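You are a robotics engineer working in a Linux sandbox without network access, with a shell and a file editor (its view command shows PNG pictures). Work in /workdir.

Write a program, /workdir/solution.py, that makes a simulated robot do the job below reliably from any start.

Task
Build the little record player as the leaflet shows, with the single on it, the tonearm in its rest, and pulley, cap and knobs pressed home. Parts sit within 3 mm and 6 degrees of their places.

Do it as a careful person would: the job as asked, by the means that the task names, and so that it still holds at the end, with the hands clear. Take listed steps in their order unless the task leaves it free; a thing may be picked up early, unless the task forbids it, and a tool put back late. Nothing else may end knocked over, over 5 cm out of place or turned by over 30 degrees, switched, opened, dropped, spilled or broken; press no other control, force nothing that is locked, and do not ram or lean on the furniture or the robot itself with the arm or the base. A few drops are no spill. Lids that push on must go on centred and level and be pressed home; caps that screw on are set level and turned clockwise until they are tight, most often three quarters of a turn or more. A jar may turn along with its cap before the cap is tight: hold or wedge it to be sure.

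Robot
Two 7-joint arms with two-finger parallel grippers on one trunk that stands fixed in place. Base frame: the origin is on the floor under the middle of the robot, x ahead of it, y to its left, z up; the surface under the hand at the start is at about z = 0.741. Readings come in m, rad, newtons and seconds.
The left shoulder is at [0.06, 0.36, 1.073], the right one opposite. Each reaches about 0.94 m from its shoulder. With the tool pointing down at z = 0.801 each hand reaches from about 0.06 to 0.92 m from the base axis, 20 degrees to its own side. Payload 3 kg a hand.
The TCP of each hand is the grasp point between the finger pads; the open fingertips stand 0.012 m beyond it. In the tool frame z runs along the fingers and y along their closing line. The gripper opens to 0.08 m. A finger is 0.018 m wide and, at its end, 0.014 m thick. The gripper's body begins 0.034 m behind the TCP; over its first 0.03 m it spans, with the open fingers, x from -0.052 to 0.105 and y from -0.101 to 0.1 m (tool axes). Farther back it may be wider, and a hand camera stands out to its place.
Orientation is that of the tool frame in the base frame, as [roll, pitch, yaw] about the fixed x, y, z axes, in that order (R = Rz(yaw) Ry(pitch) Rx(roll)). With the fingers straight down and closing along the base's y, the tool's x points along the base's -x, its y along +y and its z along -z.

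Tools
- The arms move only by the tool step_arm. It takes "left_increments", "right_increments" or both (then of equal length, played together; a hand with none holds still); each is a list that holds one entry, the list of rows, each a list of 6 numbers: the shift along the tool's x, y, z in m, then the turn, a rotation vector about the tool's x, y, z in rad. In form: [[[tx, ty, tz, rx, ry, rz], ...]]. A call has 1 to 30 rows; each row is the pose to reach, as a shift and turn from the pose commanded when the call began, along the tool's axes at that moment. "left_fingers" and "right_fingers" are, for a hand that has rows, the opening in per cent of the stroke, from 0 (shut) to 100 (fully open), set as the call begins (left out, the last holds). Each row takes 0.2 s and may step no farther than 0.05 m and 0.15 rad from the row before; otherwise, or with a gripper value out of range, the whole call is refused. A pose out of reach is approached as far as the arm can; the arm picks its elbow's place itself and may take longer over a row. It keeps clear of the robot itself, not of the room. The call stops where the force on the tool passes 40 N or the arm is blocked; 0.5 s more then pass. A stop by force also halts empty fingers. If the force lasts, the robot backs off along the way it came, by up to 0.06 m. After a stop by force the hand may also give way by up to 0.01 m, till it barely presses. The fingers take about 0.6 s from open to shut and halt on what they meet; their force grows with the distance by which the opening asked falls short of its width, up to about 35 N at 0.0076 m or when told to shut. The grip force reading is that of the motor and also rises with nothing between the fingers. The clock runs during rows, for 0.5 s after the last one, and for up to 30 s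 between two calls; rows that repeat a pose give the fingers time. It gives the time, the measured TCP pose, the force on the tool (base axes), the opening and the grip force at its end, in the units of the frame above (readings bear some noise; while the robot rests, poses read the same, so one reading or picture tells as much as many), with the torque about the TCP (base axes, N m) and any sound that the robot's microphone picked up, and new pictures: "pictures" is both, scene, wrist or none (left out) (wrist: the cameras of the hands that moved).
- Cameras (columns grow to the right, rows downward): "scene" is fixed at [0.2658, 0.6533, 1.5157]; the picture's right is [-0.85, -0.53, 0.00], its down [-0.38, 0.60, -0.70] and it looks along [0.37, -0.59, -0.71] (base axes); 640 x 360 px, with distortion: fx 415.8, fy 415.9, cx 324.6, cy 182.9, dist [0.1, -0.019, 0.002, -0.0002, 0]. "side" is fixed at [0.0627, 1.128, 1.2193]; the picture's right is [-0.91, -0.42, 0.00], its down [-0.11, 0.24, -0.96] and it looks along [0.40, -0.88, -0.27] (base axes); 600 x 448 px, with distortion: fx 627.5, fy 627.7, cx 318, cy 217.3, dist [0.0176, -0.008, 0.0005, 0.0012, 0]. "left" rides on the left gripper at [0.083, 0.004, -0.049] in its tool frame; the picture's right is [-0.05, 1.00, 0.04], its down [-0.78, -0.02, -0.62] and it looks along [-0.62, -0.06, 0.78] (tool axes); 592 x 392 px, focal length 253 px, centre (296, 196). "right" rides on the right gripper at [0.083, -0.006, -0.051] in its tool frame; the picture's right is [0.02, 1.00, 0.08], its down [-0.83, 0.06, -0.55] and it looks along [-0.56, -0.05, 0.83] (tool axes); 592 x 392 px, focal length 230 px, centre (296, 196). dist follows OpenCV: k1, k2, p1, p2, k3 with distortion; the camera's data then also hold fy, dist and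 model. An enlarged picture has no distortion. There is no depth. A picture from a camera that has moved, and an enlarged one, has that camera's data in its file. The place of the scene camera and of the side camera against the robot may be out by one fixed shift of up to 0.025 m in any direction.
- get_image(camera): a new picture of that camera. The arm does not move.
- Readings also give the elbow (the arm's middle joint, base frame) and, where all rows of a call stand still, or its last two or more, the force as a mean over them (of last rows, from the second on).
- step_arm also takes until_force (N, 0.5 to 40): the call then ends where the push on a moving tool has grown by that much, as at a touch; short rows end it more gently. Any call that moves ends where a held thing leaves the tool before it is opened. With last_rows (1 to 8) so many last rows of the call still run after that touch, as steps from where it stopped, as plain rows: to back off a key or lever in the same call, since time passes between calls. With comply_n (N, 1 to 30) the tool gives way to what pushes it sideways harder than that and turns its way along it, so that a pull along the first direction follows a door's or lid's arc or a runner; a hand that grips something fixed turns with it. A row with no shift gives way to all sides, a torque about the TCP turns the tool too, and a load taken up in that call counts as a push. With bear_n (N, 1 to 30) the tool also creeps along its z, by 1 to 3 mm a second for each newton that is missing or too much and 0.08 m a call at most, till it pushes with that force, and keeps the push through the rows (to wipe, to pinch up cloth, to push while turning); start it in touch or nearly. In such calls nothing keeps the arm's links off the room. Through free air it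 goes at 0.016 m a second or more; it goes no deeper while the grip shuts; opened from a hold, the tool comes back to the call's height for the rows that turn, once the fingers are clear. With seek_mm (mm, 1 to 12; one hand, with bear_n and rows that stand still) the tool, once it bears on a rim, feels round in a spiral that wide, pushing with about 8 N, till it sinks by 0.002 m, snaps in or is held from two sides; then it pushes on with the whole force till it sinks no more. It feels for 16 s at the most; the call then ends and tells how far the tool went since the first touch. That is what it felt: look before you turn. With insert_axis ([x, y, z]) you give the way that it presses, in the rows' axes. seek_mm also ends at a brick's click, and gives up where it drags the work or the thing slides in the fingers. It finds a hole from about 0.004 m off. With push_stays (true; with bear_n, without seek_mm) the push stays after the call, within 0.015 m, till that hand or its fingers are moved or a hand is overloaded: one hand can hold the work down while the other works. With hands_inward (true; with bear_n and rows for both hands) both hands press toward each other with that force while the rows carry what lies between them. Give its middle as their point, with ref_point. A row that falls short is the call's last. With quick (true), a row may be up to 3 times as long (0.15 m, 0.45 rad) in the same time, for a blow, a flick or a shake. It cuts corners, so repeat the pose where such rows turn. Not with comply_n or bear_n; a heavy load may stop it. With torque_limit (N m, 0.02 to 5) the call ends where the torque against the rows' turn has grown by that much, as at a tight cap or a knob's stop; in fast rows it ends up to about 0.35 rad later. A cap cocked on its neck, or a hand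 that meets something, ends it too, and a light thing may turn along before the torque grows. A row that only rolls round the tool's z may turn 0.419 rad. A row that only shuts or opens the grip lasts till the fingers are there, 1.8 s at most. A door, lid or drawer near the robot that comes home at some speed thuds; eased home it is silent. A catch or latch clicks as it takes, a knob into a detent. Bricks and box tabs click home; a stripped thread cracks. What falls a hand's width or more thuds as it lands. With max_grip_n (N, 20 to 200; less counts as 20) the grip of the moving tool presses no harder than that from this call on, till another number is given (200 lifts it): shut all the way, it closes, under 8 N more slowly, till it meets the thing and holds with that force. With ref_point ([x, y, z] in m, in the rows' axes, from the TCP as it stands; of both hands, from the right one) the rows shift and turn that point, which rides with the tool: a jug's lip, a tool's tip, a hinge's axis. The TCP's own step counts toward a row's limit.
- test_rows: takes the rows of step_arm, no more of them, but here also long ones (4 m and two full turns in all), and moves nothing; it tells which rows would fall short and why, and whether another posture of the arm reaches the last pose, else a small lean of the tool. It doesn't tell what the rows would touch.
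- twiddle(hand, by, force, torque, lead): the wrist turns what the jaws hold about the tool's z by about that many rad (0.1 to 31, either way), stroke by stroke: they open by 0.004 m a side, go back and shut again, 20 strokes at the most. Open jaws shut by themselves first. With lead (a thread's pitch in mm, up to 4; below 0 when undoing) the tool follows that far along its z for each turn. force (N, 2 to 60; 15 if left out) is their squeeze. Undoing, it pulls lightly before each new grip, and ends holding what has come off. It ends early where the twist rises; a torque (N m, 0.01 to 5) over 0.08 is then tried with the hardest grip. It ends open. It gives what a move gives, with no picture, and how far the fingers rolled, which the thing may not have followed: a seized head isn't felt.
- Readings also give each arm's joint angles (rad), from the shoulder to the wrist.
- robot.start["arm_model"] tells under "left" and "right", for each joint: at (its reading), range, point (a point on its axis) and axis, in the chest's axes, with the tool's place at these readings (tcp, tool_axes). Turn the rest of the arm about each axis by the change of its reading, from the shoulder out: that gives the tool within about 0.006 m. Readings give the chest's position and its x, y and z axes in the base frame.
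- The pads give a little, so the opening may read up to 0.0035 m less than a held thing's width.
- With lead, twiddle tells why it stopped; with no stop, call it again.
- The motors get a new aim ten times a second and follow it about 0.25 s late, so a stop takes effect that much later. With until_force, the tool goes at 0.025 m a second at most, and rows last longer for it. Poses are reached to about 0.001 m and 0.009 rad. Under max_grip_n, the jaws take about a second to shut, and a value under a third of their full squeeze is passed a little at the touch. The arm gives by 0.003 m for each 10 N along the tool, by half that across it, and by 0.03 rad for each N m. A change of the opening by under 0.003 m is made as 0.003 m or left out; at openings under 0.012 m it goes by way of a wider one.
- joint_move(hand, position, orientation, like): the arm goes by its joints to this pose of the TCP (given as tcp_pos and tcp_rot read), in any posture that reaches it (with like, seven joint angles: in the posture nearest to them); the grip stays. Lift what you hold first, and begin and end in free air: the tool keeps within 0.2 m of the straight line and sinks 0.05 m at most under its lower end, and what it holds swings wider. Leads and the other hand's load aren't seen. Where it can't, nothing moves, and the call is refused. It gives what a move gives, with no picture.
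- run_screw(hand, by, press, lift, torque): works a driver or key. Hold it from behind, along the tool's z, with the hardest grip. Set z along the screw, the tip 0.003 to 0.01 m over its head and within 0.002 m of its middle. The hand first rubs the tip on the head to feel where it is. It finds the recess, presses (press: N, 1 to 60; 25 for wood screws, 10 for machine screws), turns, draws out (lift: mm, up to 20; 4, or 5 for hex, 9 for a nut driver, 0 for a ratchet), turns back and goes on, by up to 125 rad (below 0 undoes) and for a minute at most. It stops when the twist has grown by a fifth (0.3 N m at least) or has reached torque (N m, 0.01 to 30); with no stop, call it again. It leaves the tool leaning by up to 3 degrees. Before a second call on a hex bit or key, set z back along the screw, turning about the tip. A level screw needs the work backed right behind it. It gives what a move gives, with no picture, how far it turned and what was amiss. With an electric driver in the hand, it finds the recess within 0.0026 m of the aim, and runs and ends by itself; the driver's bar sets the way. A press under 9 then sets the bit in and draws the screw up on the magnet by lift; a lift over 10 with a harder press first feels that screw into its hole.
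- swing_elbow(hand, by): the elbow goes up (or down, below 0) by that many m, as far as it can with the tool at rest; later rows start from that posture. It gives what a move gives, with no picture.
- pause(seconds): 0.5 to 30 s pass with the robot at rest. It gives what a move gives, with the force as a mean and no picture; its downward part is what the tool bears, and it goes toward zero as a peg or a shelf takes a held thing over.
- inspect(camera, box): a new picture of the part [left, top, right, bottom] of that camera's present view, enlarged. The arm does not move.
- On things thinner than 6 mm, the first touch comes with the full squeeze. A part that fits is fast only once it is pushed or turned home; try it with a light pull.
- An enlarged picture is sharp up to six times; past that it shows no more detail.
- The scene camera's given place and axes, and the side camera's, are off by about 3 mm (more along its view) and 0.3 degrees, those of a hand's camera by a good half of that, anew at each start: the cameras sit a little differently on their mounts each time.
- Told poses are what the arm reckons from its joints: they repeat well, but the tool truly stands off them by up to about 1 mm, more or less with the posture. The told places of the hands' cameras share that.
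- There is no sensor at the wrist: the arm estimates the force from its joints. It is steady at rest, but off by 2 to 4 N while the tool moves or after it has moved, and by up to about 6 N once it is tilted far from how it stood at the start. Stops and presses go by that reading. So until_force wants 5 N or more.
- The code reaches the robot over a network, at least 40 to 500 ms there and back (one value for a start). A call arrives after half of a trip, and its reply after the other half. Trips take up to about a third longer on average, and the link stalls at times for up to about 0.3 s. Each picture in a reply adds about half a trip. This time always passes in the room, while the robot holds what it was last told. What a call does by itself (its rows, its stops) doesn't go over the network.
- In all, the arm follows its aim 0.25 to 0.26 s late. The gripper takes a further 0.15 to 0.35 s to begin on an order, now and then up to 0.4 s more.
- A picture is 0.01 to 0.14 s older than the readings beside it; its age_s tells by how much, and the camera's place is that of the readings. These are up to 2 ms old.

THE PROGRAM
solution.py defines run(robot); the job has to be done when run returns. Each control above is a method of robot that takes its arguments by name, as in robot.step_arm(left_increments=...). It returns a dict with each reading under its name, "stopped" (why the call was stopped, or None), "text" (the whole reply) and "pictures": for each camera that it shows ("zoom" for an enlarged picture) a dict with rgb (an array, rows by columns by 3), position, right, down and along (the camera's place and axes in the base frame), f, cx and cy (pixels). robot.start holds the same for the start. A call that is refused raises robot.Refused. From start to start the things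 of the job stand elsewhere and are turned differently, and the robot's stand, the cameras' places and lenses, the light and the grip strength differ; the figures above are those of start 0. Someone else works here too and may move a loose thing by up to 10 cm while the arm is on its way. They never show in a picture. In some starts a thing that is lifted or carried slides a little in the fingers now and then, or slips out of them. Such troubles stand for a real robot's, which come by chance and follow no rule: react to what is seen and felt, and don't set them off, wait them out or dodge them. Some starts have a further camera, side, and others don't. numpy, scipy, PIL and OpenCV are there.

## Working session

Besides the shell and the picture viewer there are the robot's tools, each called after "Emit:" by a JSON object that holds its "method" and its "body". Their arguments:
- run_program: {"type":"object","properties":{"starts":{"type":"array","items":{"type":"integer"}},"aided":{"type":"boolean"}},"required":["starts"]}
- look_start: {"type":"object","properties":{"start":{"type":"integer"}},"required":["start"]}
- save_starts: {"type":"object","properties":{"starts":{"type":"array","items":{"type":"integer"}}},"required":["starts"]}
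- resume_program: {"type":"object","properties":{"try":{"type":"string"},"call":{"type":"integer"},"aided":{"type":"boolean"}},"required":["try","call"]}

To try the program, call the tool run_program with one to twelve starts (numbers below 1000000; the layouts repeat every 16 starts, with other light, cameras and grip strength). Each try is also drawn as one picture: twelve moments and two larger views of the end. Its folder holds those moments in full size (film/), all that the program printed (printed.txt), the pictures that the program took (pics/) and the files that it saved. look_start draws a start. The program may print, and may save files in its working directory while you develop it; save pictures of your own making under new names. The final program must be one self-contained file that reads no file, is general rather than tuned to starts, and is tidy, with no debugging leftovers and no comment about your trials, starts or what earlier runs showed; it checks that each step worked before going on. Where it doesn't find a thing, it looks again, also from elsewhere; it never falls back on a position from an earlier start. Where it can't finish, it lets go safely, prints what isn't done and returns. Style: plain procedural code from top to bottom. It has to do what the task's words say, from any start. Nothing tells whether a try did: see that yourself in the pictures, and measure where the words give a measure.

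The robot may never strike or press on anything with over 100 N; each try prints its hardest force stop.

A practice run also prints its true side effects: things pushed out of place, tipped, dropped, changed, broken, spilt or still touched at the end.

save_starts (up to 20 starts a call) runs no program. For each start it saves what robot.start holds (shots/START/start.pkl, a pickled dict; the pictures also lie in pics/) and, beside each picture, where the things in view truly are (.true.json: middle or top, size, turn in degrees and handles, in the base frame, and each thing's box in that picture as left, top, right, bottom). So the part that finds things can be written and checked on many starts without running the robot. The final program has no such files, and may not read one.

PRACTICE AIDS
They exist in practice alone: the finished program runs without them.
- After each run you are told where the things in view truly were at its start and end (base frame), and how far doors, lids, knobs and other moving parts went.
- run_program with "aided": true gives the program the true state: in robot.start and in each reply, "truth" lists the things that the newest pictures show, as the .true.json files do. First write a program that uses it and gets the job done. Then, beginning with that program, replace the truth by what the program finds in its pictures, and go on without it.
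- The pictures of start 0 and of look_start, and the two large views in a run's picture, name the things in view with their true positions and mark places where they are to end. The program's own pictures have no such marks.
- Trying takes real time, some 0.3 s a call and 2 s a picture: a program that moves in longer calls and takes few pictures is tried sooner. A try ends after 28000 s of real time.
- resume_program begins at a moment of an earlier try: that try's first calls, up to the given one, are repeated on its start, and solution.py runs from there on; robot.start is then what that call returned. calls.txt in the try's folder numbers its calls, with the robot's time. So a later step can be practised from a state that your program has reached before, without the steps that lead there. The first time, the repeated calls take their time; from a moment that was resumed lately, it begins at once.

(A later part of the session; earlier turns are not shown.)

```bash
cd /workdir && python3 -c "
import json
short={'record player plinth':'plinth','idler wheel':'idler','white bearing ring':'ring','spoked platter':'platter','yellow single adaptor':'adaptor','vinyl single':'single','arm pillar':'pillar','red arm rest':'rest','tonearm':'arm','brass counterweight':'cw','motor pulley':'pulley','steel pivot cap':'cap','cream knob':'knob','record player leaflet':'leaflet','record player project board':'board'}
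for s in range(3,16):
    t=json.load(open(f'shots/{s}/pics/000_scene.true.json'))['things']
    print('start',s)
    o=[]
    for x in t:
        if 'size' not in x: o.append(str(x)); continue
        o.append('%s(%.2f,%.2f,%.3f y%d%s)'%(short.get(x['name'],x['name']),x['centre'][0],x['centre'][1],x['foot_top_z'][0],x['yaw'],' T%d'%x['tilt'] if x['tilt'] else '')+(str(x['size']) if 'plinth' in x['name'] else ''))
    print('  ',' '.join(o))
"
```

```text
start 3
   plinth(0.64,0.00,0.754 y-105)[0.283, 0.215, 0.097] idler(0.55,0.29,0.754 y-37) ring(0.72,0.35,0.754 y-9) platter(0.72,0.23,0.754 y-87) adaptor(0.54,0.21,0.754 y-128) single(0.64,-0.30,0.788 y102) pillar(0.59,-0.44,0.741 y172 T90) rest(0.46,-0.10,0.754 y109) arm(0.49,0.03,0.765 y174) cw(0.44,-0.28,0.754 y-72) pulley(0.58,0.35,0.754 y-152 T90) cap(0.51,-0.21,0.754 y178) knob(0.52,-0.17,0.754 y145) knob(0.43,-0.32,0.754 y136) board(0.61,-0.01,0.744 y-96) {'name': 'duster', 'centre': [0.739, -0.577, 0.759], 'corners': [[0.869, -0.558, 0.745], [0.782, -0.443, 0.746], [0.661, -0.584, 0.762], [0.689, -0.671, 0.765]], 'top_z': 0.805, 'own_corners': [[0.684, -0.55, 0.756], [0.681, -0.632, 0.744], [0.826, -0.52, 0.744], [0.782, -0.443, 0.746]], 'lies_open': 0.32, 'box': [157, 353, 268, 364]}
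start 4
   plinth(0.67,0.00,0.756 y-91)[0.275, 0.209, 0.094] idler(0.49,-0.02,0.756 y64) ring(0.55,0.21,0.756 y-160) platter(0.68,0.32,0.756 y178) adaptor(0.51,0.19,0.756 y-34) single(0.68,-0.28,0.789 y-83) pillar(0.56,-0.22,0.756 y-138) rest(0.46,-0.17,0.746 y129) arm(0.51,0.02,0.767 y179) cw(0.63,-0.17,0.756 y42) pulley(0.57,0.30,0.756 y-12 T90) cap(0.55,-0.31,0.756 y154) knob(0.49,-0.16,0.756 y-79) knob(0.61,-0.39,0.756 y-66) board(0.63,-0.01,0.746 y-91)
start 5
   plinth(0.62,-0.20,0.751 y-103)[0.278, 0.211, 0.095] idler(0.51,0.19,0.751 y-27) ring(0.57,0.06,0.751 y167) platter(0.70,0.14,0.751 y52) adaptor(0.47,0.03,0.751 y136) single(0.60,-0.45,0.785 y-91) pillar(0.38,-0.36,0.741 y-13) rest(0.38,-0.42,0.741 y-42) arm(0.46,-0.14,0.762 y175) cw(0.38,-0.51,0.741 y-140) pulley(0.48,0.21,0.751 y-91 T90) cap(0.42,-0.48,0.751 y148) knob(0.53,-0.57,0.741 y145) knob(0.41,-0.45,0.751 y164) board(0.58,-0.17,0.741 y-95) leaflet(0.93,-0.07,0.741 y-101)
start 6
   plinth(0.61,-0.04,0.748 y-80)[0.288, 0.219, 0.099] idler(0.47,0.26,0.748 y120) ring(0.57,0.14,0.748 y-25) platter(0.62,0.29,0.748 y129) adaptor(0.45,0.12,0.748 y141) single(0.67,-0.34,0.783 y93) pillar(0.68,-0.22,0.748 y-175) rest(0.42,-0.13,0.738 y-176) arm(0.46,-0.05,0.760 y-175) cw(0.47,-0.34,0.748 y85) pulley(0.48,0.16,0.748 y-167 T90) cap(0.49,-0.45,0.748 y171) knob(0.69,-0.43,0.748 y-56) knob(0.61,-0.42,0.748 y34) board(0.59,-0.06,0.738 y-85) leaflet(0.92,0.07,0.738 y-84)
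start 7
   plinth(0.62,0.08,0.741 y-101)[0.27, 0.205, 0.092] idler(0.53,0.35,0.741 y115) ring(0.52,0.43,0.741 y20) platter(0.68,0.30,0.741 y175) adaptor(0.48,0.25,0.741 y-95) single(0.63,-0.21,0.774 y74) pillar(0.72,-0.18,0.741 y78) rest(0.42,-0.07,0.732 y-162) arm(0.48,0.08,0.752 y177) cw(0.49,-0.11,0.741 y-123) pulley(0.66,-0.11,0.741 y-118 T90) cap(0.55,0.40,0.741 y-22) knob(0.56,-0.12,0.741 y-78) knob(0.48,-0.18,0.741 y92) leaflet(0.91,0.20,0.732 y-96) board(0.59,0.06,0.732 y-93)
start 8
   plinth(0.59,-0.02,0.759 y-102)[0.271, 0.206, 0.093] idler(0.68,0.15,0.759 y-10) ring(0.41,0.11,0.759 y-6) platter(0.57,0.28,0.759 y179) adaptor(0.43,0.15,0.759 y-67) single(0.60,-0.30,0.792 y94) pillar(0.44,-0.20,0.759 y-38) rest(0.36,-0.18,0.750 y116) arm(0.43,-0.01,0.770 y-180) cw(0.49,-0.20,0.759 y-83) pulley(0.55,-0.41,0.759 y30 T90) cap(0.40,-0.39,0.759 y15) knob(0.66,-0.21,0.759 y129) knob(0.40,0.32,0.759 y-32) leaflet(0.86,0.14,0.750 y-81) board(0.54,-0.02,0.750 y-90)
start 9
   plinth(0.64,0.04,0.751 y-95)[0.271, 0.206, 0.093] idler(0.49,0.30,0.751 y17) ring(0.43,0.21,0.751 y147) platter(0.63,0.30,0.751 y-136) adaptor(0.48,0.16,0.751 y17) single(0.69,-0.25,0.784 y113) pillar(0.55,-0.35,0.751 y43) rest(0.49,-0.26,0.751 y-87) arm(0.48,0.02,0.763 y-173) cw(0.65,-0.40,0.742 y50) pulley(0.65,0.20,0.751 y-148 T90) cap(0.48,-0.33,0.742 y66) knob(0.48,-0.12,0.751 y95) knob(0.60,-0.21,0.751 y-126) board(0.60,0.02,0.742 y-83)
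start 10
   plinth(0.54,-0.18,0.750 y-108)[0.271, 0.206, 0.093] idler(0.39,0.22,0.738 y64 T37) ring(0.41,0.07,0.750 y14) platter(0.54,0.10,0.750 y90) adaptor(0.43,0.01,0.750 y95) single(0.54,-0.43,0.782 y-94) pillar(0.38,-0.52,0.750 y-162) rest(0.32,-0.33,0.740 y-134) arm(0.39,-0.13,0.761 y174) cw(0.42,-0.56,0.740 y22) pulley(0.44,0.22,0.750 y30 T90) cap(0.62,-0.41,0.750 y-57) knob(0.44,-0.44,0.750 y114) knob(0.47,-0.55,0.738 y-44 T33) board(0.51,-0.16,0.740 y-96) leaflet(0.90,-0.14,0.740 y-97)
start 11
   plinth(0.66,-0.02,0.742 y-93)[0.286, 0.217, 0.098] idler(0.48,0.07,0.742 y57) ring(0.48,0.12,0.742 y20) platter(0.67,0.30,0.742 y88) adaptor(0.53,0.17,0.742 y-82) single(0.68,-0.30,0.776 y87) pillar(0.48,-0.12,0.742 y68) rest(0.45,-0.28,0.732 y-158) arm(0.51,0.02,0.741 y-13 T6) cw(0.57,-0.24,0.742 y-139) pulley(0.49,0.27,0.742 y-39 T90) cap(0.52,-0.31,0.742 y55) knob(0.47,-0.18,0.742 y-30) knob(0.77,-0.22,0.742 y139) board(0.63,-0.02,0.732 y-91) leaflet(0.95,0.17,0.732 y-95)
start 12
   plinth(0.57,-0.04,0.750 y-94)[0.284, 0.216, 0.097] idler(0.41,0.17,0.750 y75) ring(0.47,0.33,0.750 y132) platter(0.61,0.22,0.750 y-160) adaptor(0.44,0.11,0.750 y122) single(0.55,-0.35,0.785 y76) pillar(0.34,-0.44,0.750 y126) rest(0.43,-0.29,0.750 y-23) arm(0.40,-0.04,0.762 y175) cw(0.55,-0.25,0.750 y-122) pulley(0.40,0.26,0.750 y108 T90) cap(0.35,-0.34,0.750 y65) knob(0.39,-0.27,0.750 y142) knob(0.33,-0.23,0.740 y-159) board(0.52,-0.07,0.740 y-95) {'name': 'duster', 'centre': [0.65, -0.639, 0.756], 'corners': [[0.78, -0.618, 0.742], [0.69, -0.505, 0.743], [0.572, -0.649, 0.759], [0.603, -0.735, 0.762]], 'top_z': 0.802, 'own_corners': [[0.595, -0.614, 0.753], [0.594, -0.696, 0.741], [0.736, -0.581, 0.741], [0.69, -0.505, 0.743]], 'lies_open': 0.32, 'box': [21, 336, 166, 367]}
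start 13
   plinth(0.74,0.02,0.752 y-88)[0.29, 0.22, 0.099] idler(0.66,0.23,0.752 y91) ring(0.56,0.24,0.752 y47) platter(0.78,0.33,0.752 y79) adaptor(0.55,0.16,0.752 y-16) single(0.75,-0.30,0.787 y-109) pillar(0.66,-0.19,0.752 y89) rest(0.53,-0.05,0.752 y34) arm(0.56,0.01,0.764 y-178) cw(0.65,-0.30,0.752 y-75) pulley(0.64,0.29,0.752 y-138 T90) cap(0.55,-0.23,0.752 y-147) knob(0.84,-0.24,0.752 y-69) knob(0.69,-0.38,0.752 y71) board(0.69,-0.01,0.742 y-88) leaflet(0.99,0.13,0.742 y-96)
start 14
   plinth(0.55,0.07,0.740 y-80)[0.272, 0.206, 0.093] idler(0.36,0.31,0.740 y-89) ring(0.59,0.31,0.740 y142) platter(0.54,0.43,0.740 y-56) adaptor(0.42,0.21,0.740 y-175) single(0.59,-0.22,0.773 y-61) pillar(0.48,-0.31,0.740 y5) rest(0.34,0.03,0.730 y36) arm(0.40,0.08,0.740 y-6 T6) cw(0.67,-0.20,0.740 y-163) pulley(0.45,0.29,0.740 y52 T90) cap(0.39,-0.23,0.740 y109) knob(0.40,-0.35,0.729 y102 T37) knob(0.45,-0.36,0.730 y-51) leaflet(0.80,0.19,0.730 y-83) {'name': 'duster', 'centre': [0.73, -0.495, 0.746], 'corners': [[0.855, -0.454, 0.732], [0.749, -0.356, 0.733], [0.654, -0.515, 0.749], [0.696, -0.596, 0.752]], 'top_z': 0.792, 'own_corners': [[0.671, -0.478, 0.743], [0.682, -0.559, 0.731], [0.806, -0.424, 0.731], [0.749, -0.356, 0.733]], 'lies_open': 0.32, 'box': [346, 82, 403, 109]}
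start 15
   plinth(0.74,0.06,0.746 y-101)[0.288, 0.219, 0.099] idler(0.57,0.37,0.746 y-36) ring(0.55,0.29,0.746 y-41) platter(0.70,0.37,0.746 y112) adaptor(0.57,0.20,0.746 y10) single(0.77,-0.23,0.780 y71) pillar(0.55,-0.31,0.736 y28) rest(0.57,-0.23,0.746 y69) arm(0.58,0.08,0.745 y-12 T7) cw(0.56,-0.11,0.746 y70) pulley(0.54,0.14,0.743 y83 T88) cap(0.66,-0.16,0.746 y-55) knob(0.64,-0.24,0.746 y-52) knob(0.70,-0.13,0.746 y134) board(0.70,0.05,0.736 y-86)
```

View /workdir/view/scenes0.png

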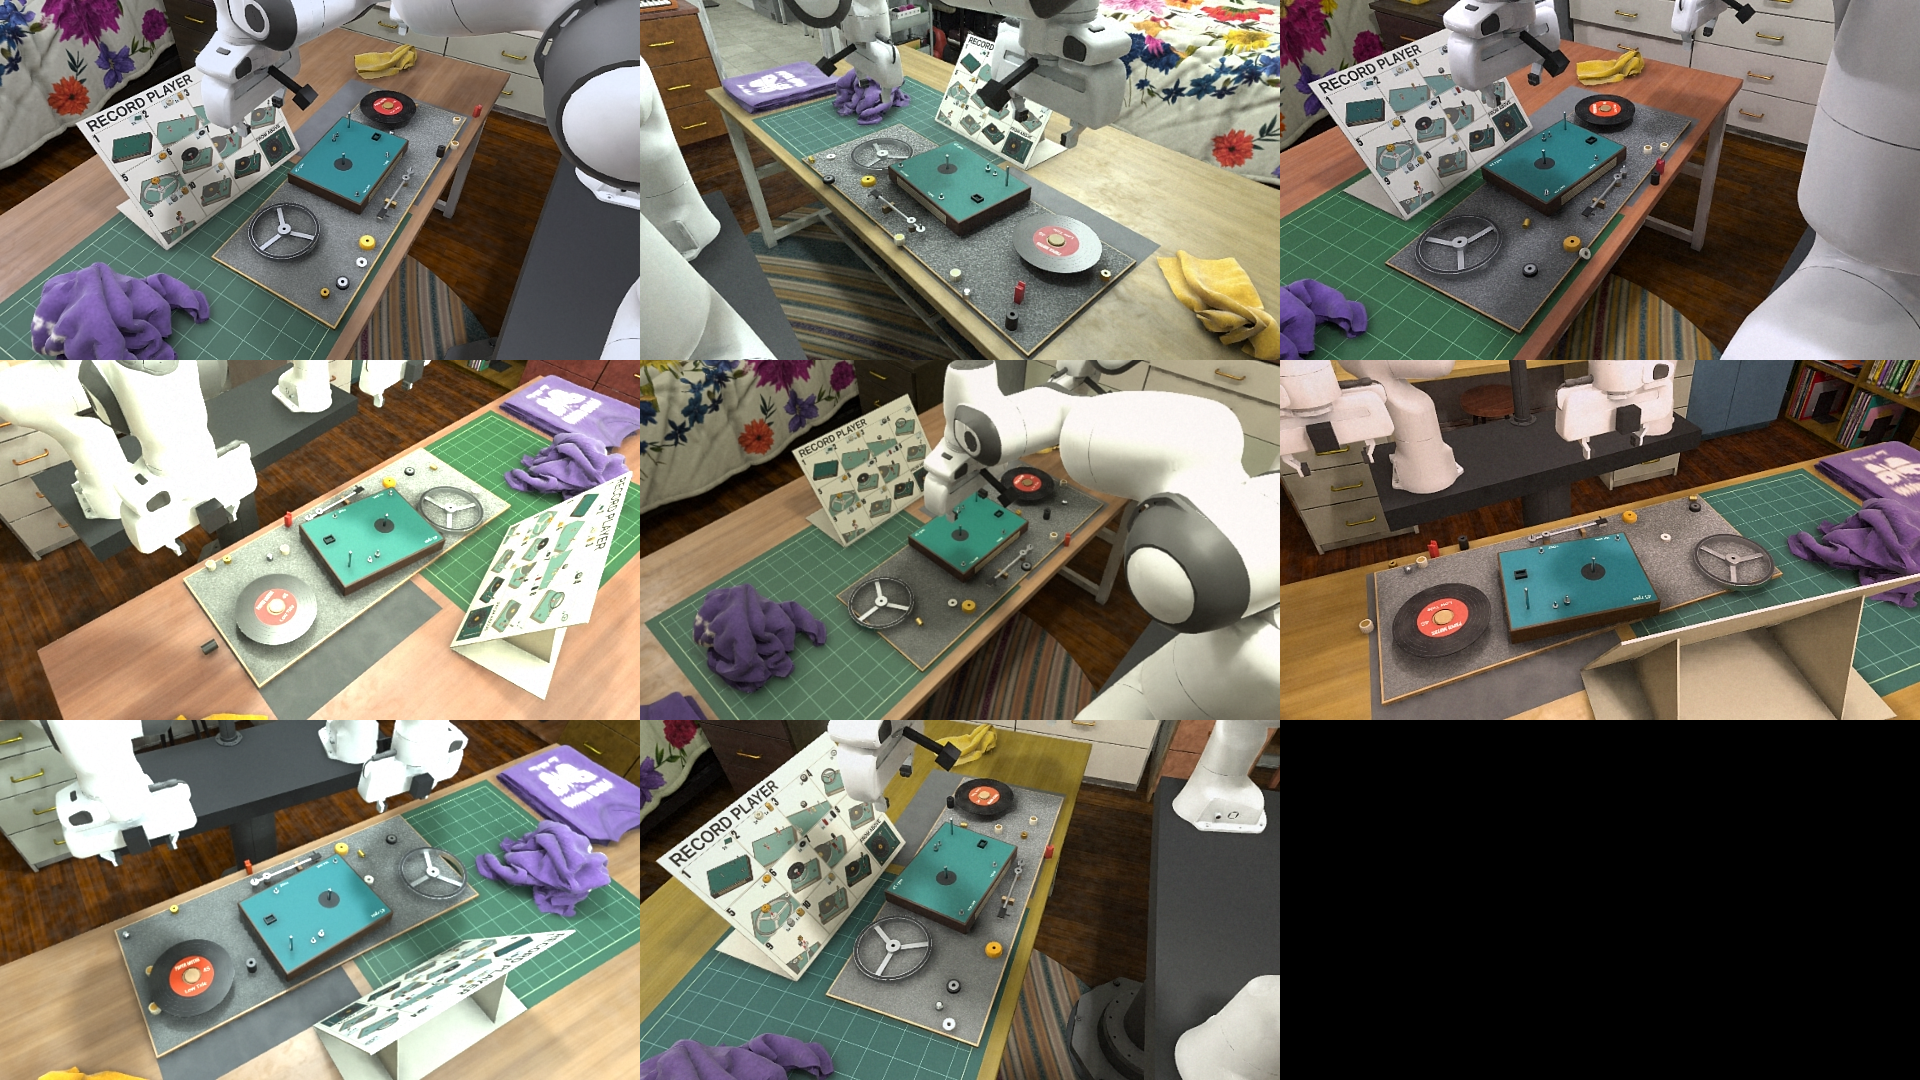

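View /workdir/view/scenes1.png

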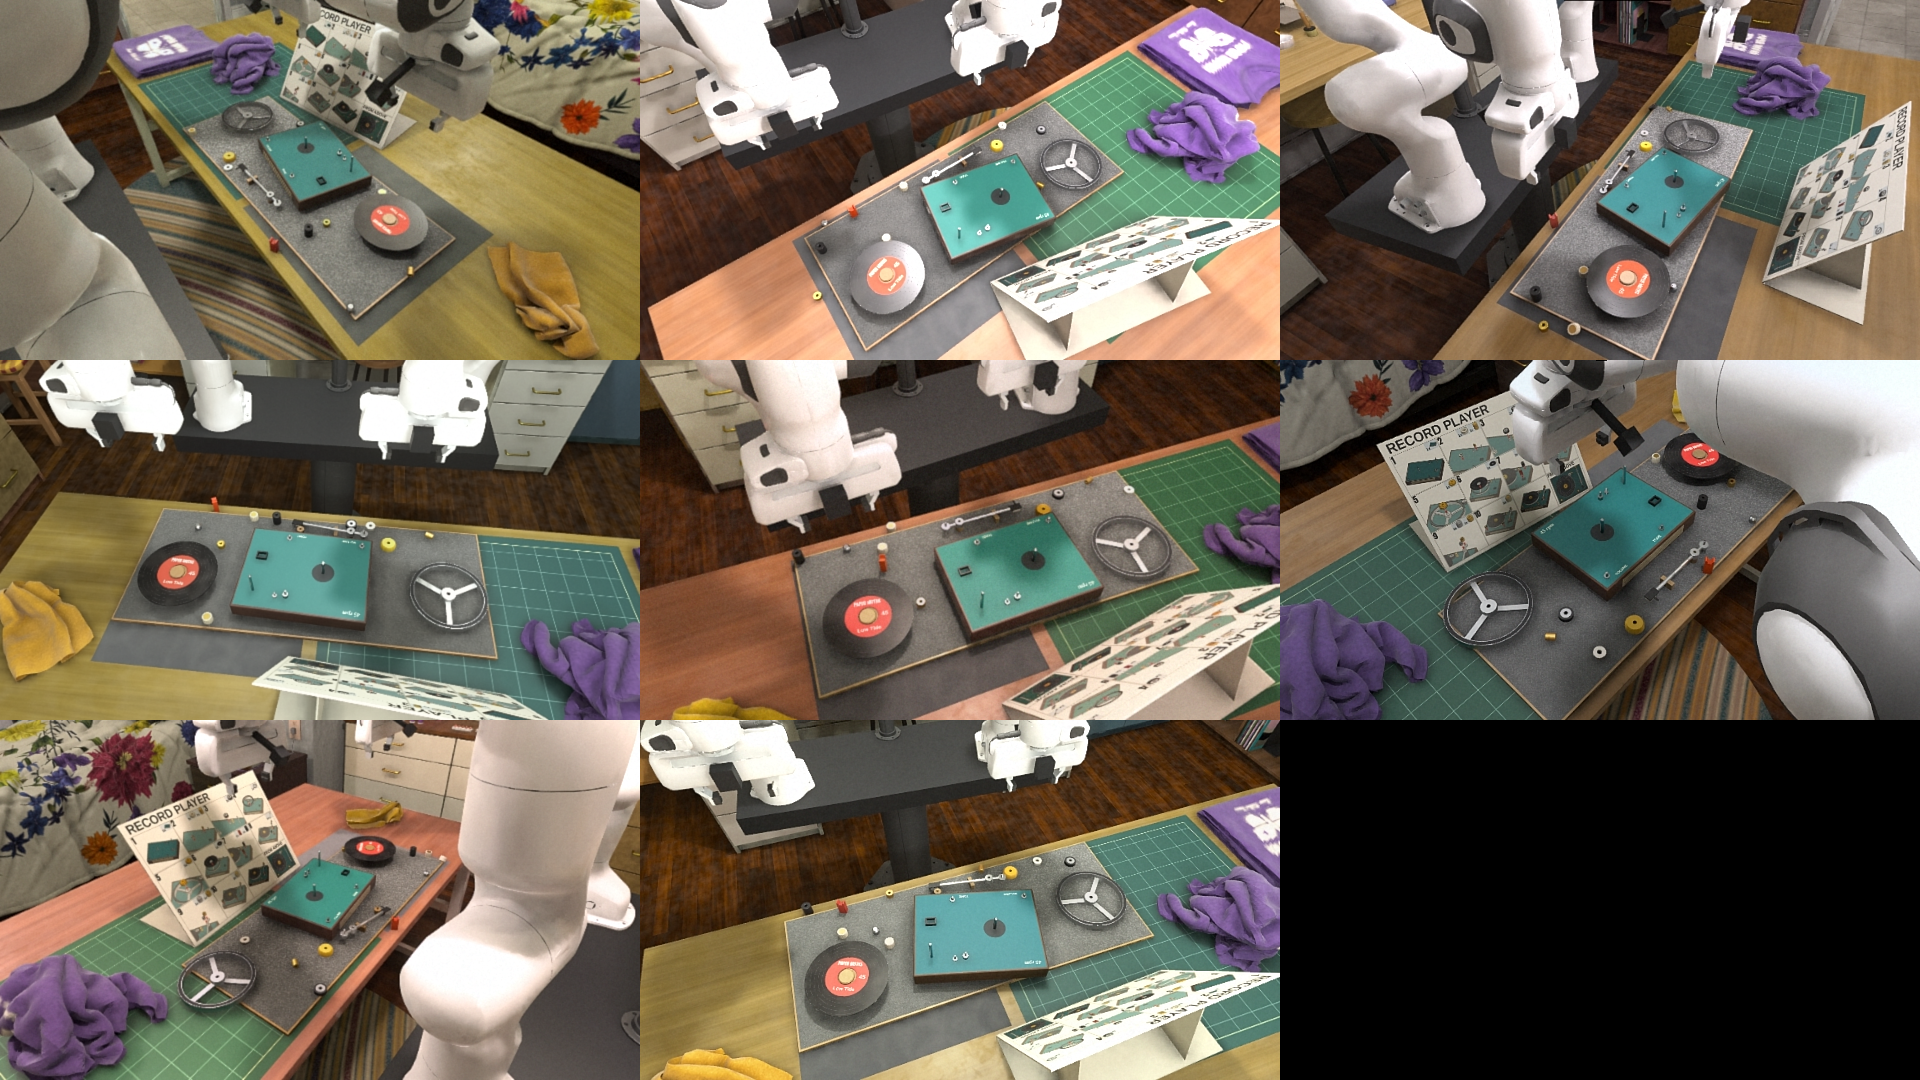

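```bash
cd /workdir && mkdir -p dev && cat > dev/base0.py <<'EOF'
import numpy as np, cv2, pickle, time
from scipy.spatial.transform import Rotation as Rot

S = {}
def note(r):
    S['r'] = r
    return r
def pose(h):
    r = S['r']
    return np.array(r[h+'_tcp_pos']), Rot.from_euler('xyz', r[h+'_tcp_rot']).as_matrix()
def down(yaw=0.0, lean=0.0):
    R0 = np.array([[-1,0,0],[0,1,0],[0,0,-1.0]])
    return Rot.from_euler('z', yaw).as_matrix() @ R0 @ Rot.from_euler('y', lean).as_matrix()
def go(robot, h, p, R, step=0.04, **kw):
    for it in range(6):
        p0, R0 = S['cmd'][h]
        d = R0.T @ (np.array(p)-p0); w = Rot.from_matrix(R0.T@R).as_rotvec()
        n = int(max(1, np.ceil(np.linalg.norm(d)/step), np.ceil(np.linalg.norm(w)/0.13)))
        m = min(n, 30)
        rows = [list(np.r_[d, w]*(i+1)/n) for i in range(m)]
        a = {h+'_increments': [rows]}
        if 'fingers' in kw: a[h+'_fingers'] = kw.pop('fingers')
        r = note(robot.step_arm(**a, **kw))
        S['cmd'][h] = (p0+R0@d*m/n, R0@Rot.from_rotvec(w*m/n).as_matrix())
        if r['stopped']:
            print('stopped', r['stopped']); S['cmd'][h] = pose(h); break
        if m == n: break
    return r
def begin(robot):
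    note(robot.start)
    S['cmd'] = {h: pose(h) for h in ('left','right')}
def proj(pic, P):
    q = np.array(P)-pic['position']
    return np.array([pic['cx']+pic['f']*(q@pic['right'])/(q@pic['along']), pic['cy']+pic['f']*(q@pic['down'])/(q@pic['along'])])
EOF
cat dev/base0.py > solution.py; cat >> solution.py <<'EOF'
def run(robot):
    begin(robot)
    print(robot.start['truth'])
    r = robot.inspect(camera='side', box=[0,125,260,320]); print(r['text'], {k:v for k,v in r['pictures']['zoom'].items() if k!='rgb'}, r['pictures']['zoom']['rgb'].shape)
    r = go(robot,'left',[0.68,0.19,1.08],down(-0.14,-0.35),pictures='wrist')
    print(r['text'])
    pic = r['pictures']['left']
    for j in range(3):
        for i in range(4):
            x = 110+i*95; y=60+j*85
            r = robot.inspect(camera='left', box=[x,y,x+135,y+100])
    print(r['text'], {k:v for k,v in r['pictures']['zoom'].items() if k!='rgb'}, r['pictures']['zoom']['rgb'].shape)
EOF
```

```text
(no output)
```

Emit:
{"method": "run_program", "body": {"starts": [0], "aided": true}}

```text
start 0: the program ran to its end; ended at 4 s after 14 calls; force stops 0; side effects: none; picture: runs/002_start0/film.png
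truly, at the start (base frame, m): record player plinth middle [0.624, -0.043, 0.797], turned -90.0 degrees; idler wheel middle [0.466, 0.268, 0.755], turned 49.0 degrees; white bearing ring middle [0.456, 0.204, 0.754], turned -23.0 degrees; spoked platter middle [0.644, 0.223, 0.758], turned 167.0 degrees; yellow single adaptor middle [0.47, 0.152, 0.757], turned -76.0 degrees; vinyl single middle [0.642, -0.3, 0.785], turned -104.0 degrees; arm pillar middle [0.441, -0.213, 0.765], turned -116.0 degrees; red arm rest middle [0.417, -0.446, 0.76], turned -120.0 degrees; tonearm middle [0.471, -0.009, 0.773], turned -180.0 degrees; brass counterweight middle [0.484, 0.308, 0.757], turned -11.0 degrees; motor pulley middle [0.588, -0.38, 0.757], turned 40.0 degrees; steel pivot cap middle [0.589, -0.223, 0.758], turned -4.0 degrees; cream knob middle [0.423, -0.276, 0.749], turned 144.0 degrees; cream knob middle [0.453, -0.373, 0.758], turned -7.0 degrees; record player leaflet middle [0.907, 0.164, 0.878], turned -98.0 degrees; record player project board middle [0.589, -0.029, 0.765], turned -90.0 degrees
truly, at the end (base frame, m): record player plinth middle [0.624, -0.043, 0.797], turned -90.0 degrees; idler wheel middle [0.466, 0.268, 0.755], turned 49.0 degrees; white bearing ring middle [0.456, 0.204, 0.754], turned -23.0 degrees; spoked platter middle [0.644, 0.223, 0.758], turned 167.0 degrees; yellow single adaptor middle [0.47, 0.152, 0.757], turned -76.0 degrees; vinyl single middle [0.642, -0.3, 0.785], turned -104.0 degrees; arm pillar middle [0.441, -0.213, 0.765], turned -116.0 degrees; red arm rest middle [0.417, -0.446, 0.76], turned -120.0 degrees; tonearm middle [0.471, -0.009, 0.773], turned -180.0 degrees; brass counterweight middle [0.484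, 0.308, 0.757], turned -11.0 degrees; motor pulley middle [0.588, -0.38, 0.757], turned 40.0 degrees; steel pivot cap middle [0.589, -0.223, 0.758], turned -4.0 degrees; cream knob middle [0.423, -0.276, 0.749], turned 144.0 degrees; cream knob middle [0.453, -0.373, 0.758], turned -7.0 degrees; record player leaflet middle [0.907, 0.164, 0.878], turned -98.0 degrees; record player project board middle [0.589, -0.029, 0.765], turned -90.0 degrees
 0.187, 0.023], 'yaw': -180.0, 'tilt': 0, 'foot_top_z': [0.762, 0.785]}, {'name': 'brass counterweight', 'centre': [0.484, 0.308, 0.757], 'size': [0.017, 0.016, 0.013], 'yaw': -11.0, 'tilt': 0, 'foot_top_z': [0.751, 0.764]}, {'name': 'motor pulley', 'centre': [0.588, -0.38, 0.757], 'size': [0.013, 0.013, 0.018], 'yaw': 40.0, 'tilt': 90, 'foot_top_z': [0.751, 0.764]}, {'name': 'steel pivot cap', 'centre': [0.589, -0.223, 0.758], 'size': [0.015, 0.015, 0.015], 'yaw': -4.0, 'tilt': 0, 'foot_top_z': [0.751, 0.766]}, {'name': 'cream knob', 'centre': [0.423, -0.276, 0.749], 'size': [0.021, 0.021, 0.015], 'yaw': 144.0, 'tilt': 0, 'foot_top_z': [0.741, 0.756]}, {'name': 'cream knob', 'centre': [0.453, -0.373, 0.758], 'size': [0.021, 0.021, 0.015], 'yaw': -7.0, 'tilt': 0, 'foot_top_z': [0.751, 0.766]}, {'name': 'record player leaflet', 'centre': [0.907, 0.164, 0.878], 'size': [0.434, 0.199, 0.274], 'yaw': -98.0, 'tilt': 0, 'foot_top_z': [0.741, 1.016]}, {'name': 'record player project board', 'centre': [0.589, -0.029, 0.765], 'size': [0.773, 0.311, 0.048], 'yaw': -90.0, 'tilt': 0, 'foot_top_z': [0.741, 0.789]}]
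2.29 times; it has an f, cx and cy of its own {'position': array([0.0627, 1.128 , 1.2193]), 'right': array([-0.9096, -0.4155,  0.    ]), 'down': array([-0.1108,  0.2425, -0.9638]), 'along': array([ 0.4005, -0.8767, -0.2666]), 'f': 1438.9, 'cx': 730.2, 'cy': 211.6, 'age_s': 0.015} (447, 600, 3)
clock: 1.4
left_tcp_pos: [0.6799, 0.1901, 1.0802]
left_tcp_rot: [3.138, 0.351, 3.006]
left_wrist_force: [0.6, -0.4, -0.6]
left_moment: [-0.19, 0.07, 0.03]
left_gripper_width: 0.0799
left_finger_force: 0.0
left_joint angles: [0.164, 0.12, 0.115, 2.005, -0.105, 0.672, 0.209]
left_elbow: [0.176, 0.331, 1.377]
right_tcp_pos: [0.5991, -0.2729, 1.0604]
right_tcp_rot: [3.141, 0.002, 3.142]
right_wrist_force: [-0.4, -0.3, -0.2]
right_moment: [0.15, -0.12, -0.03]
right_gripper_width: 0.0799
right_finger_force: 0.0
right_joint angles: [0.086, 0.007, 0.073, 2.089, 0.0, 1.045, 0.161]
right_elbow: [0.1441, -0.3469, 1.388]
left joints allow a turn about the tool's z of: [3.84, -1.92]
chest position: [-0.0002, 0.0, 1.0729]
chest axes: [[1.0, 0.0, 0.0001], [0.0, 1.0, 0.0], [-0.0001, 0.0, 1.0]]
3.92 times; it has an f, cx and cy of its own {'position': array([0.5865, 0.2067, 1.0969]), 'right': array([ 0.1948,  0.9807, -0.0133]), 'down': array([ 0.5149, -0.0907,  0.8525]), 'along': array([ 0.8349, -0.1729, -0.5226]), 'f': 992.9, 'cx': -356.7, 'cy': -133.3, 'age_s': 0.044} (392, 592, 3)
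```

```bash
cd /workdir && ls runs/* runs/002_start0/pics runs/002_start0/film | head -80; cat runs/002_start0/calls.txt
```

```text
runs/002_start0:
calls.txt
film
film.png
pics
printed.txt
solution.py

runs/002_start0/film:
00_0s.png
01_0s.png
02_0s.png
03_0s.png
04_0s.png
05_0s.png
06_4s.png
07_4s.png
08_4s.png
09_4s.png
10_4s.png
11_4s.png

runs/002_start0/pics:
000_left.json
000_left.png
000_right.json
000_right.png
000_scene.json
000_scene.png
000_side.json
000_side.png
001_zoom.json
001_zoom.png
002_left.json
002_left.png
003_zoom.json
003_zoom.png
004_zoom.json
004_zoom.png
005_zoom.json
005_zoom.png
006_zoom.json
006_zoom.png
007_zoom.json
007_zoom.png
008_zoom.json
008_zoom.png
009_zoom.json
009_zoom.png
010_zoom.json
010_zoom.png
011_zoom.json
011_zoom.png
012_zoom.json
012_zoom.png
013_zoom.json
013_zoom.png
014_zoom.json
014_zoom.png
1 0.1 s inspect
2 1.4 s step_arm
3 1.7 s inspect
4 1.9 s inspect
5 2.1 s inspect
6 2.3 s inspect
7 2.6 s inspect
8 2.8 s inspect
9 3.0 s inspect
10 3.2 s inspect
11 3.5 s inspect
12 3.7 s inspect
13 3.9 s inspect
14 4.2 s inspect
```

View /workdir/runs/002_start0/film.png

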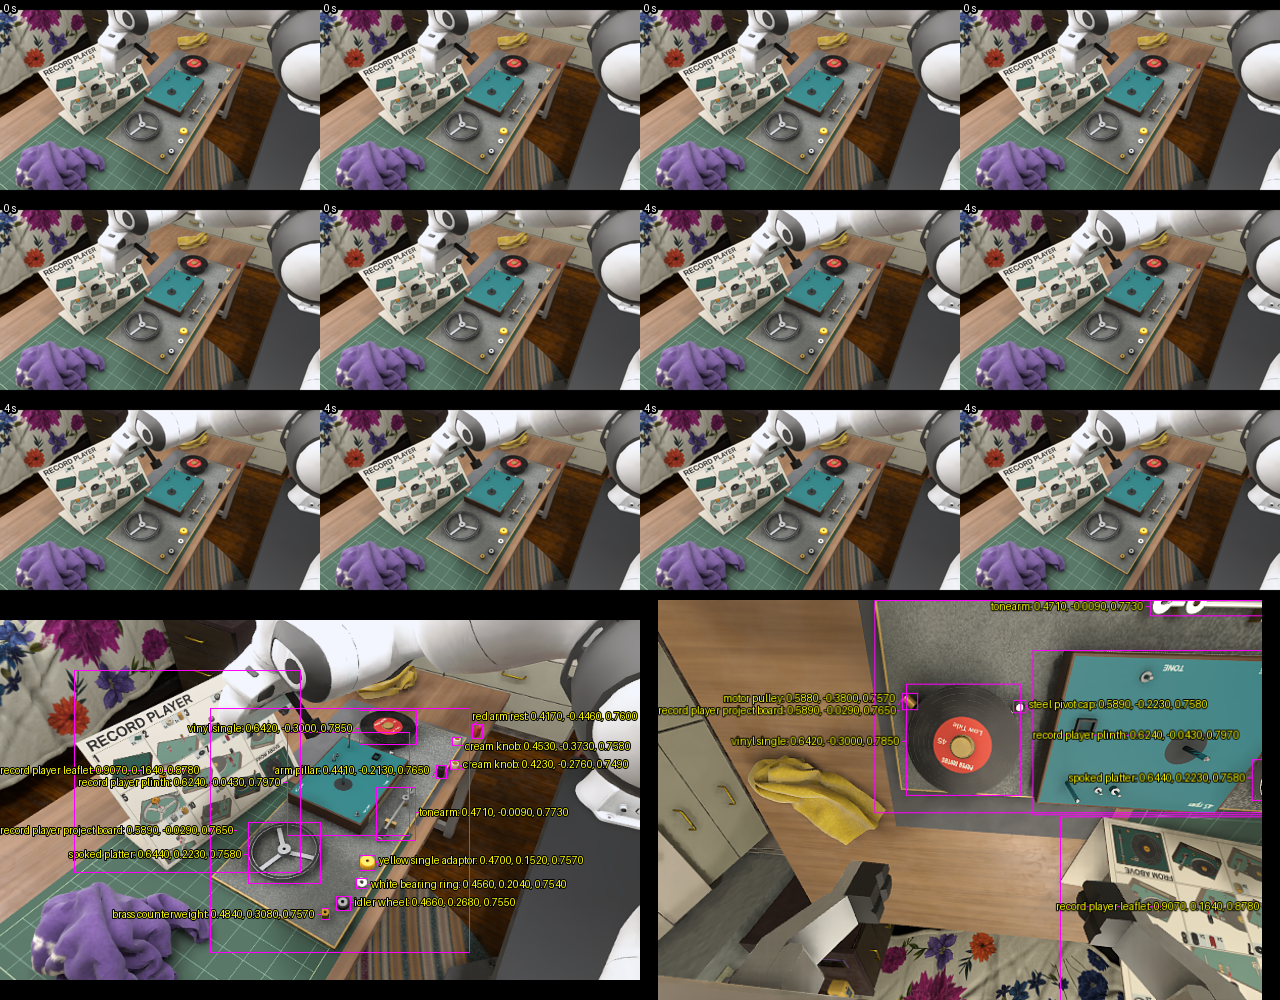

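```bash
cd /workdir && python3 -c "
import cv2,json,numpy as np
out=np.zeros((392*4,592*4,3),np.uint8)
for i in range(3,15):
    j=json.load(open(f'runs/002_start0/pics/{i:03d}_zoom.json')); im=cv2.imread(f'runs/002_start0/pics/{i:03d}_zoom.png')
    x=int(296*4-j['cx']); y=int(196*4-j['cy'])
    out[y:y+392,x:x+592]=im
ys,xs=np.nonzero(out.sum(2))
out=out[ys.min():ys.max(),xs.min():xs.max()]
cv2.imwrite('view/leaf.png',out[::-1,::-1])
"
```

```text
(no output)
```

View /workdir/view/leaf.png

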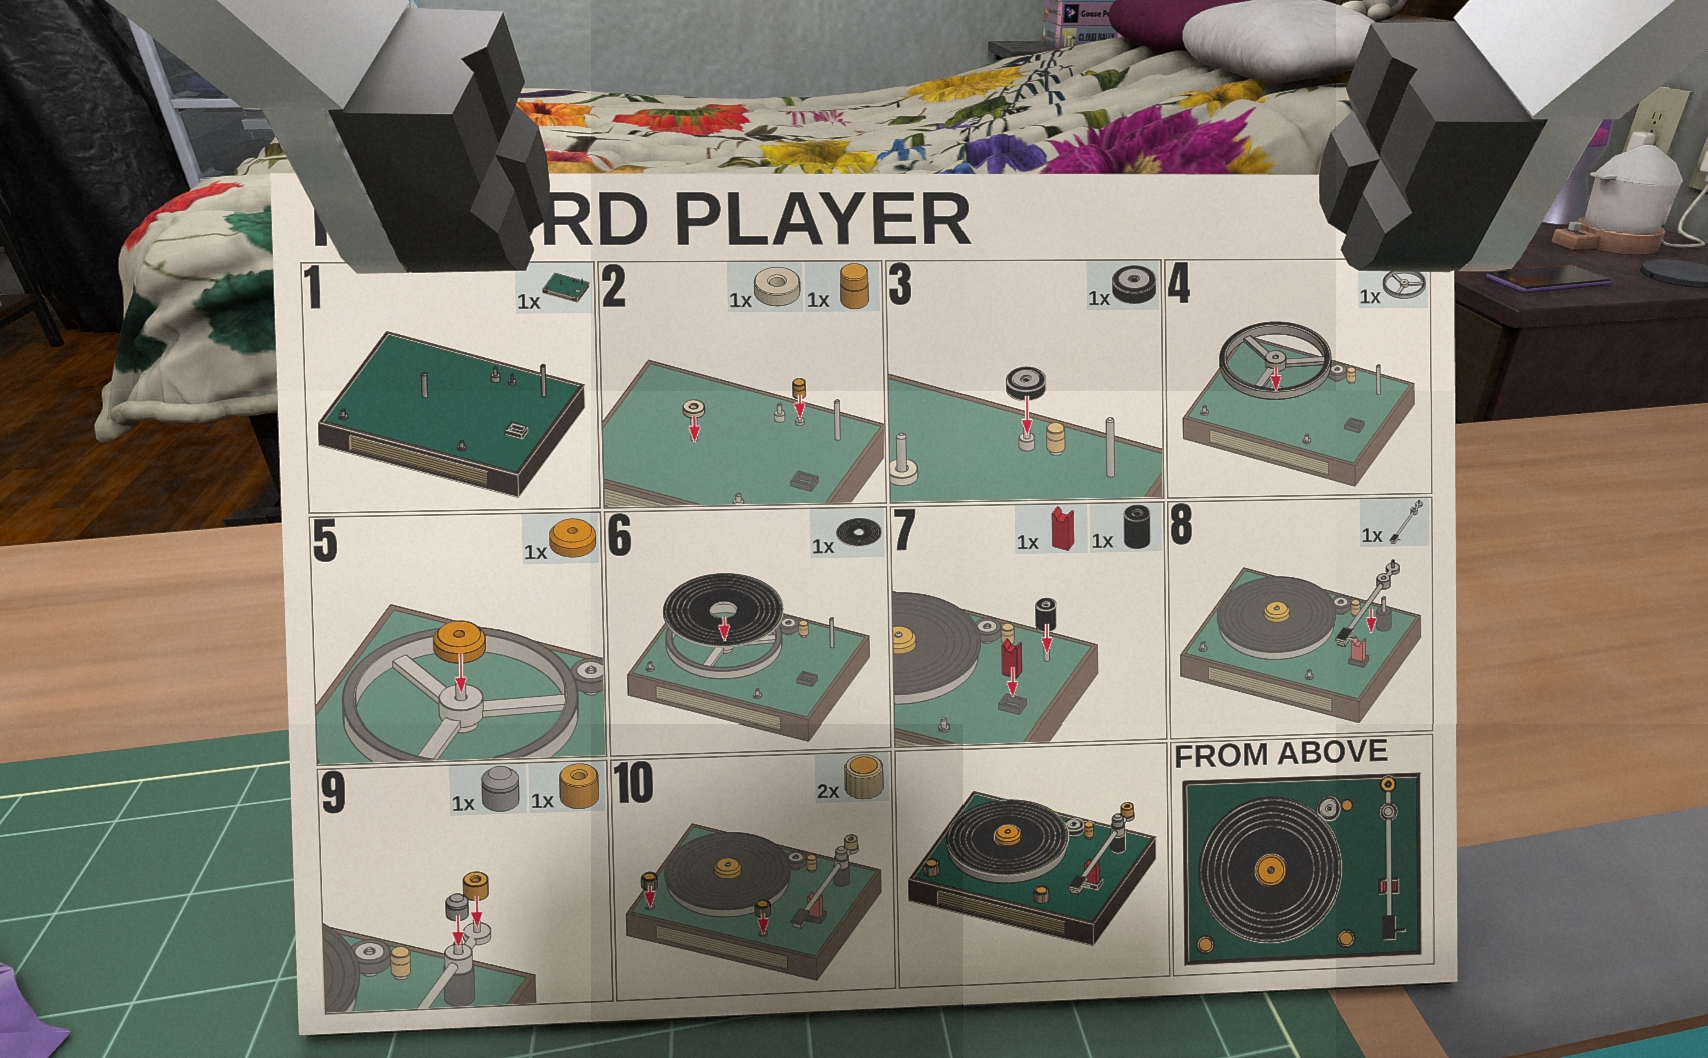

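```bash
cd /workdir && cat >> dev/base0.py <<'EOF'
def camtool(robot,h):
    r=robot.start; p=r['pictures'][h]
    t=np.array(r[h+'_tcp_pos']); R=Rot.from_euler('xyz', r[h+'_tcp_rot']).as_matrix()
    return R.T@(p['position']-t), R.T@np.c_[p['right'],p['down'],p['along']], p['f']
def zoom(robot,h,P,z=6):
    c,Rc,f=camtool(robot,h); t,R=pose(h)
    q=(R@Rc).T@(np.array(P)-t-R@c)
    u=296+f*q[0]/q[2]; v=196+f*q[1]/q[2]
    w=592/z/2; hh=392/z/2
    u=np.clip(u,w,592-w); v=np.clip(v,hh,392-hh)
    return robot.inspect(camera=h,box=[int(u-w),int(v-hh),int(u+w),int(v+hh)])
def thing(r,name,k=0):
    return [t for t in r['truth'] if name in t['name']][k]
EOF
cat dev/base0.py > solution.py; cat >> solution.py <<'EOF'
def run(robot):
    begin(robot)
    t0=time.time()
    for h,names in (('left',['idler','bearing','adaptor','counterw','platter','tonearm']),('right',['pillar','arm rest','knob','pulley','pivot cap','vinyl'])):
        for n in names:
            c=np.array(thing(robot.start,n)['centre'])
            big=n in('platter','tonearm','vinyl')
            yaw=0.7 if n=='pulley' else 0
            go(robot,h,c+[0.0,0,0.15],down(yaw))
            go(robot,h,c+[0.03,0,0.07],down(yaw))
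            zoom(robot,h,c,1.8 if big else 6)
            if n=='pulley':
                for yaw in (-0.7,2.2):
                    go(robot,h,c+[0.0,0,0.06],down(yaw)); zoom(robot,h,c,6)
        go(robot,h,[0.5,0.35 if h=='left' else -0.35,1.0],down(0))
    print(time.time()-t0)
EOF
cat > dev/mont.py <<'EOF'
import sys,cv2,glob,numpy as np
def mont(files,out,cols=3,scale=1.0,flip=True):
    ims=[]
    for f in files:
        im=cv2.imread(f) if isinstance(f,str) else f
        if flip: im=im[::-1,::-1].copy()
        im=cv2.resize(im,(int(592*scale),int(392*scale)),interpolation=cv2.INTER_AREA)
        if isinstance(f,str): cv2.putText(im,f.split('/')[-1][:-4],(3,14),0,0.45,(0,255,255),1)
        ims.append(im)
    while len(ims)%cols: ims.append(np.zeros_like(ims[0]))
    cv2.imwrite(out,np.vstack([np.hstack(ims[i:i+cols]) for i in range(0,len(ims),cols)]))
if __name__=='__main__':
    a=sys.argv
    mont(a[5:],a[1],int(a[2]),float(a[3]),a[4]=='1')
EOF
```

```text
(no output)
```

Emit:
{"method": "run_program", "body": {"starts": [0], "aided": true}}

```text
start 0: the program ran to its end; ended at 54 s after 42 calls; force stops 0; side effects: none; picture: runs/003_start0/film.png
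truly, at the start (base frame, m): record player plinth middle [0.624, -0.043, 0.797], turned -90.0 degrees; idler wheel middle [0.466, 0.268, 0.755], turned 49.0 degrees; white bearing ring middle [0.456, 0.204, 0.754], turned -23.0 degrees; spoked platter middle [0.644, 0.223, 0.758], turned 167.0 degrees; yellow single adaptor middle [0.47, 0.152, 0.757], turned -76.0 degrees; vinyl single middle [0.642, -0.3, 0.785], turned -104.0 degrees; arm pillar middle [0.441, -0.213, 0.765], turned -116.0 degrees; red arm rest middle [0.417, -0.446, 0.76], turned -120.0 degrees; tonearm middle [0.471, -0.009, 0.773], turned -180.0 degrees; brass counterweight middle [0.484, 0.308, 0.757], turned -11.0 degrees; motor pulley middle [0.588, -0.38, 0.757], turned 40.0 degrees; steel pivot cap middle [0.589, -0.223, 0.758], turned -4.0 degrees; cream knob middle [0.423, -0.276, 0.749], turned 144.0 degrees; cream knob middle [0.453, -0.373, 0.758], turned -7.0 degrees; record player leaflet middle [0.907, 0.164, 0.878], turned -98.0 degrees; record player project board middle [0.589, -0.029, 0.765], turned -90.0 degrees
truly, at the end (base frame, m): record player plinth middle [0.624, -0.043, 0.797], turned -90.0 degrees; idler wheel middle [0.466, 0.268, 0.755], turned 49.0 degrees; white bearing ring middle [0.456, 0.204, 0.754], turned -23.0 degrees; spoked platter middle [0.644, 0.223, 0.758], turned 167.0 degrees; yellow single adaptor middle [0.47, 0.152, 0.757], turned -76.0 degrees; vinyl single middle [0.642, -0.3, 0.785], turned -104.0 degrees; arm pillar middle [0.441, -0.213, 0.765], turned -116.0 degrees; red arm rest middle [0.417, -0.446, 0.76], turned -120.0 degrees; tonearm middle [0.471, -0.009, 0.773], turned -180.0 degrees; brass counterweight middle [0.484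, 0.308, 0.757], turned -11.0 degrees; motor pulley middle [0.588, -0.38, 0.757], turned 40.0 degrees; steel pivot cap middle [0.589, -0.223, 0.758], turned -4.0 degrees; cream knob middle [0.423, -0.276, 0.749], turned 144.0 degrees; cream knob middle [0.453, -0.373, 0.758], turned -7.0 degrees; record player project board middle [0.589, -0.029, 0.765], turned -90.0 degrees; purple band t-shirt middle [0.772, 0.567, 0.785], its own corners (two of the hem, then the upper outer ends) [[0.641, 0.567, 0.746], [0.779, 0.592, 0.743], [0.669, 0.444, 0.742], [0.692, 0.631, 0.742]], the middle of its top edge [0.9, 0.539, 0.746], 13% lying open
34.39519023895264
```

Emit:
{"method": "save_starts", "body": {"starts": [16,17,18,19,32,1000,5003,999999]}}

```text
shots/16: start.pkl, pics/000_scene.true.json, pics/000_right.true.json, pics/000_left.true.json, pics/000_side.true.json
shots/17: start.pkl, pics/000_scene.true.json, pics/000_right.true.json, pics/000_left.true.json, pics/000_side.true.json
shots/18: start.pkl, pics/000_scene.true.json, pics/000_right.true.json, pics/000_left.true.json, pics/000_side.true.json
shots/19: start.pkl, pics/000_scene.true.json, pics/000_right.true.json, pics/000_left.true.json, pics/000_side.true.json
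shots/32: start.pkl, pics/000_scene.true.json, pics/000_right.true.json, pics/000_left.true.json, pics/000_side.true.json
shots/1000: start.pkl, pics/000_scene.true.json, pics/000_right.true.json, pics/000_left.true.json, pics/000_side.true.json
shots/5003: start.pkl, pics/000_scene.true.json, pics/000_right.true.json, pics/000_left.true.json, pics/000_side.true.json
shots/999999: start.pkl, pics/000_scene.true.json, pics/000_right.true.json, pics/000_left.true.json, pics/000_side.true.json
```

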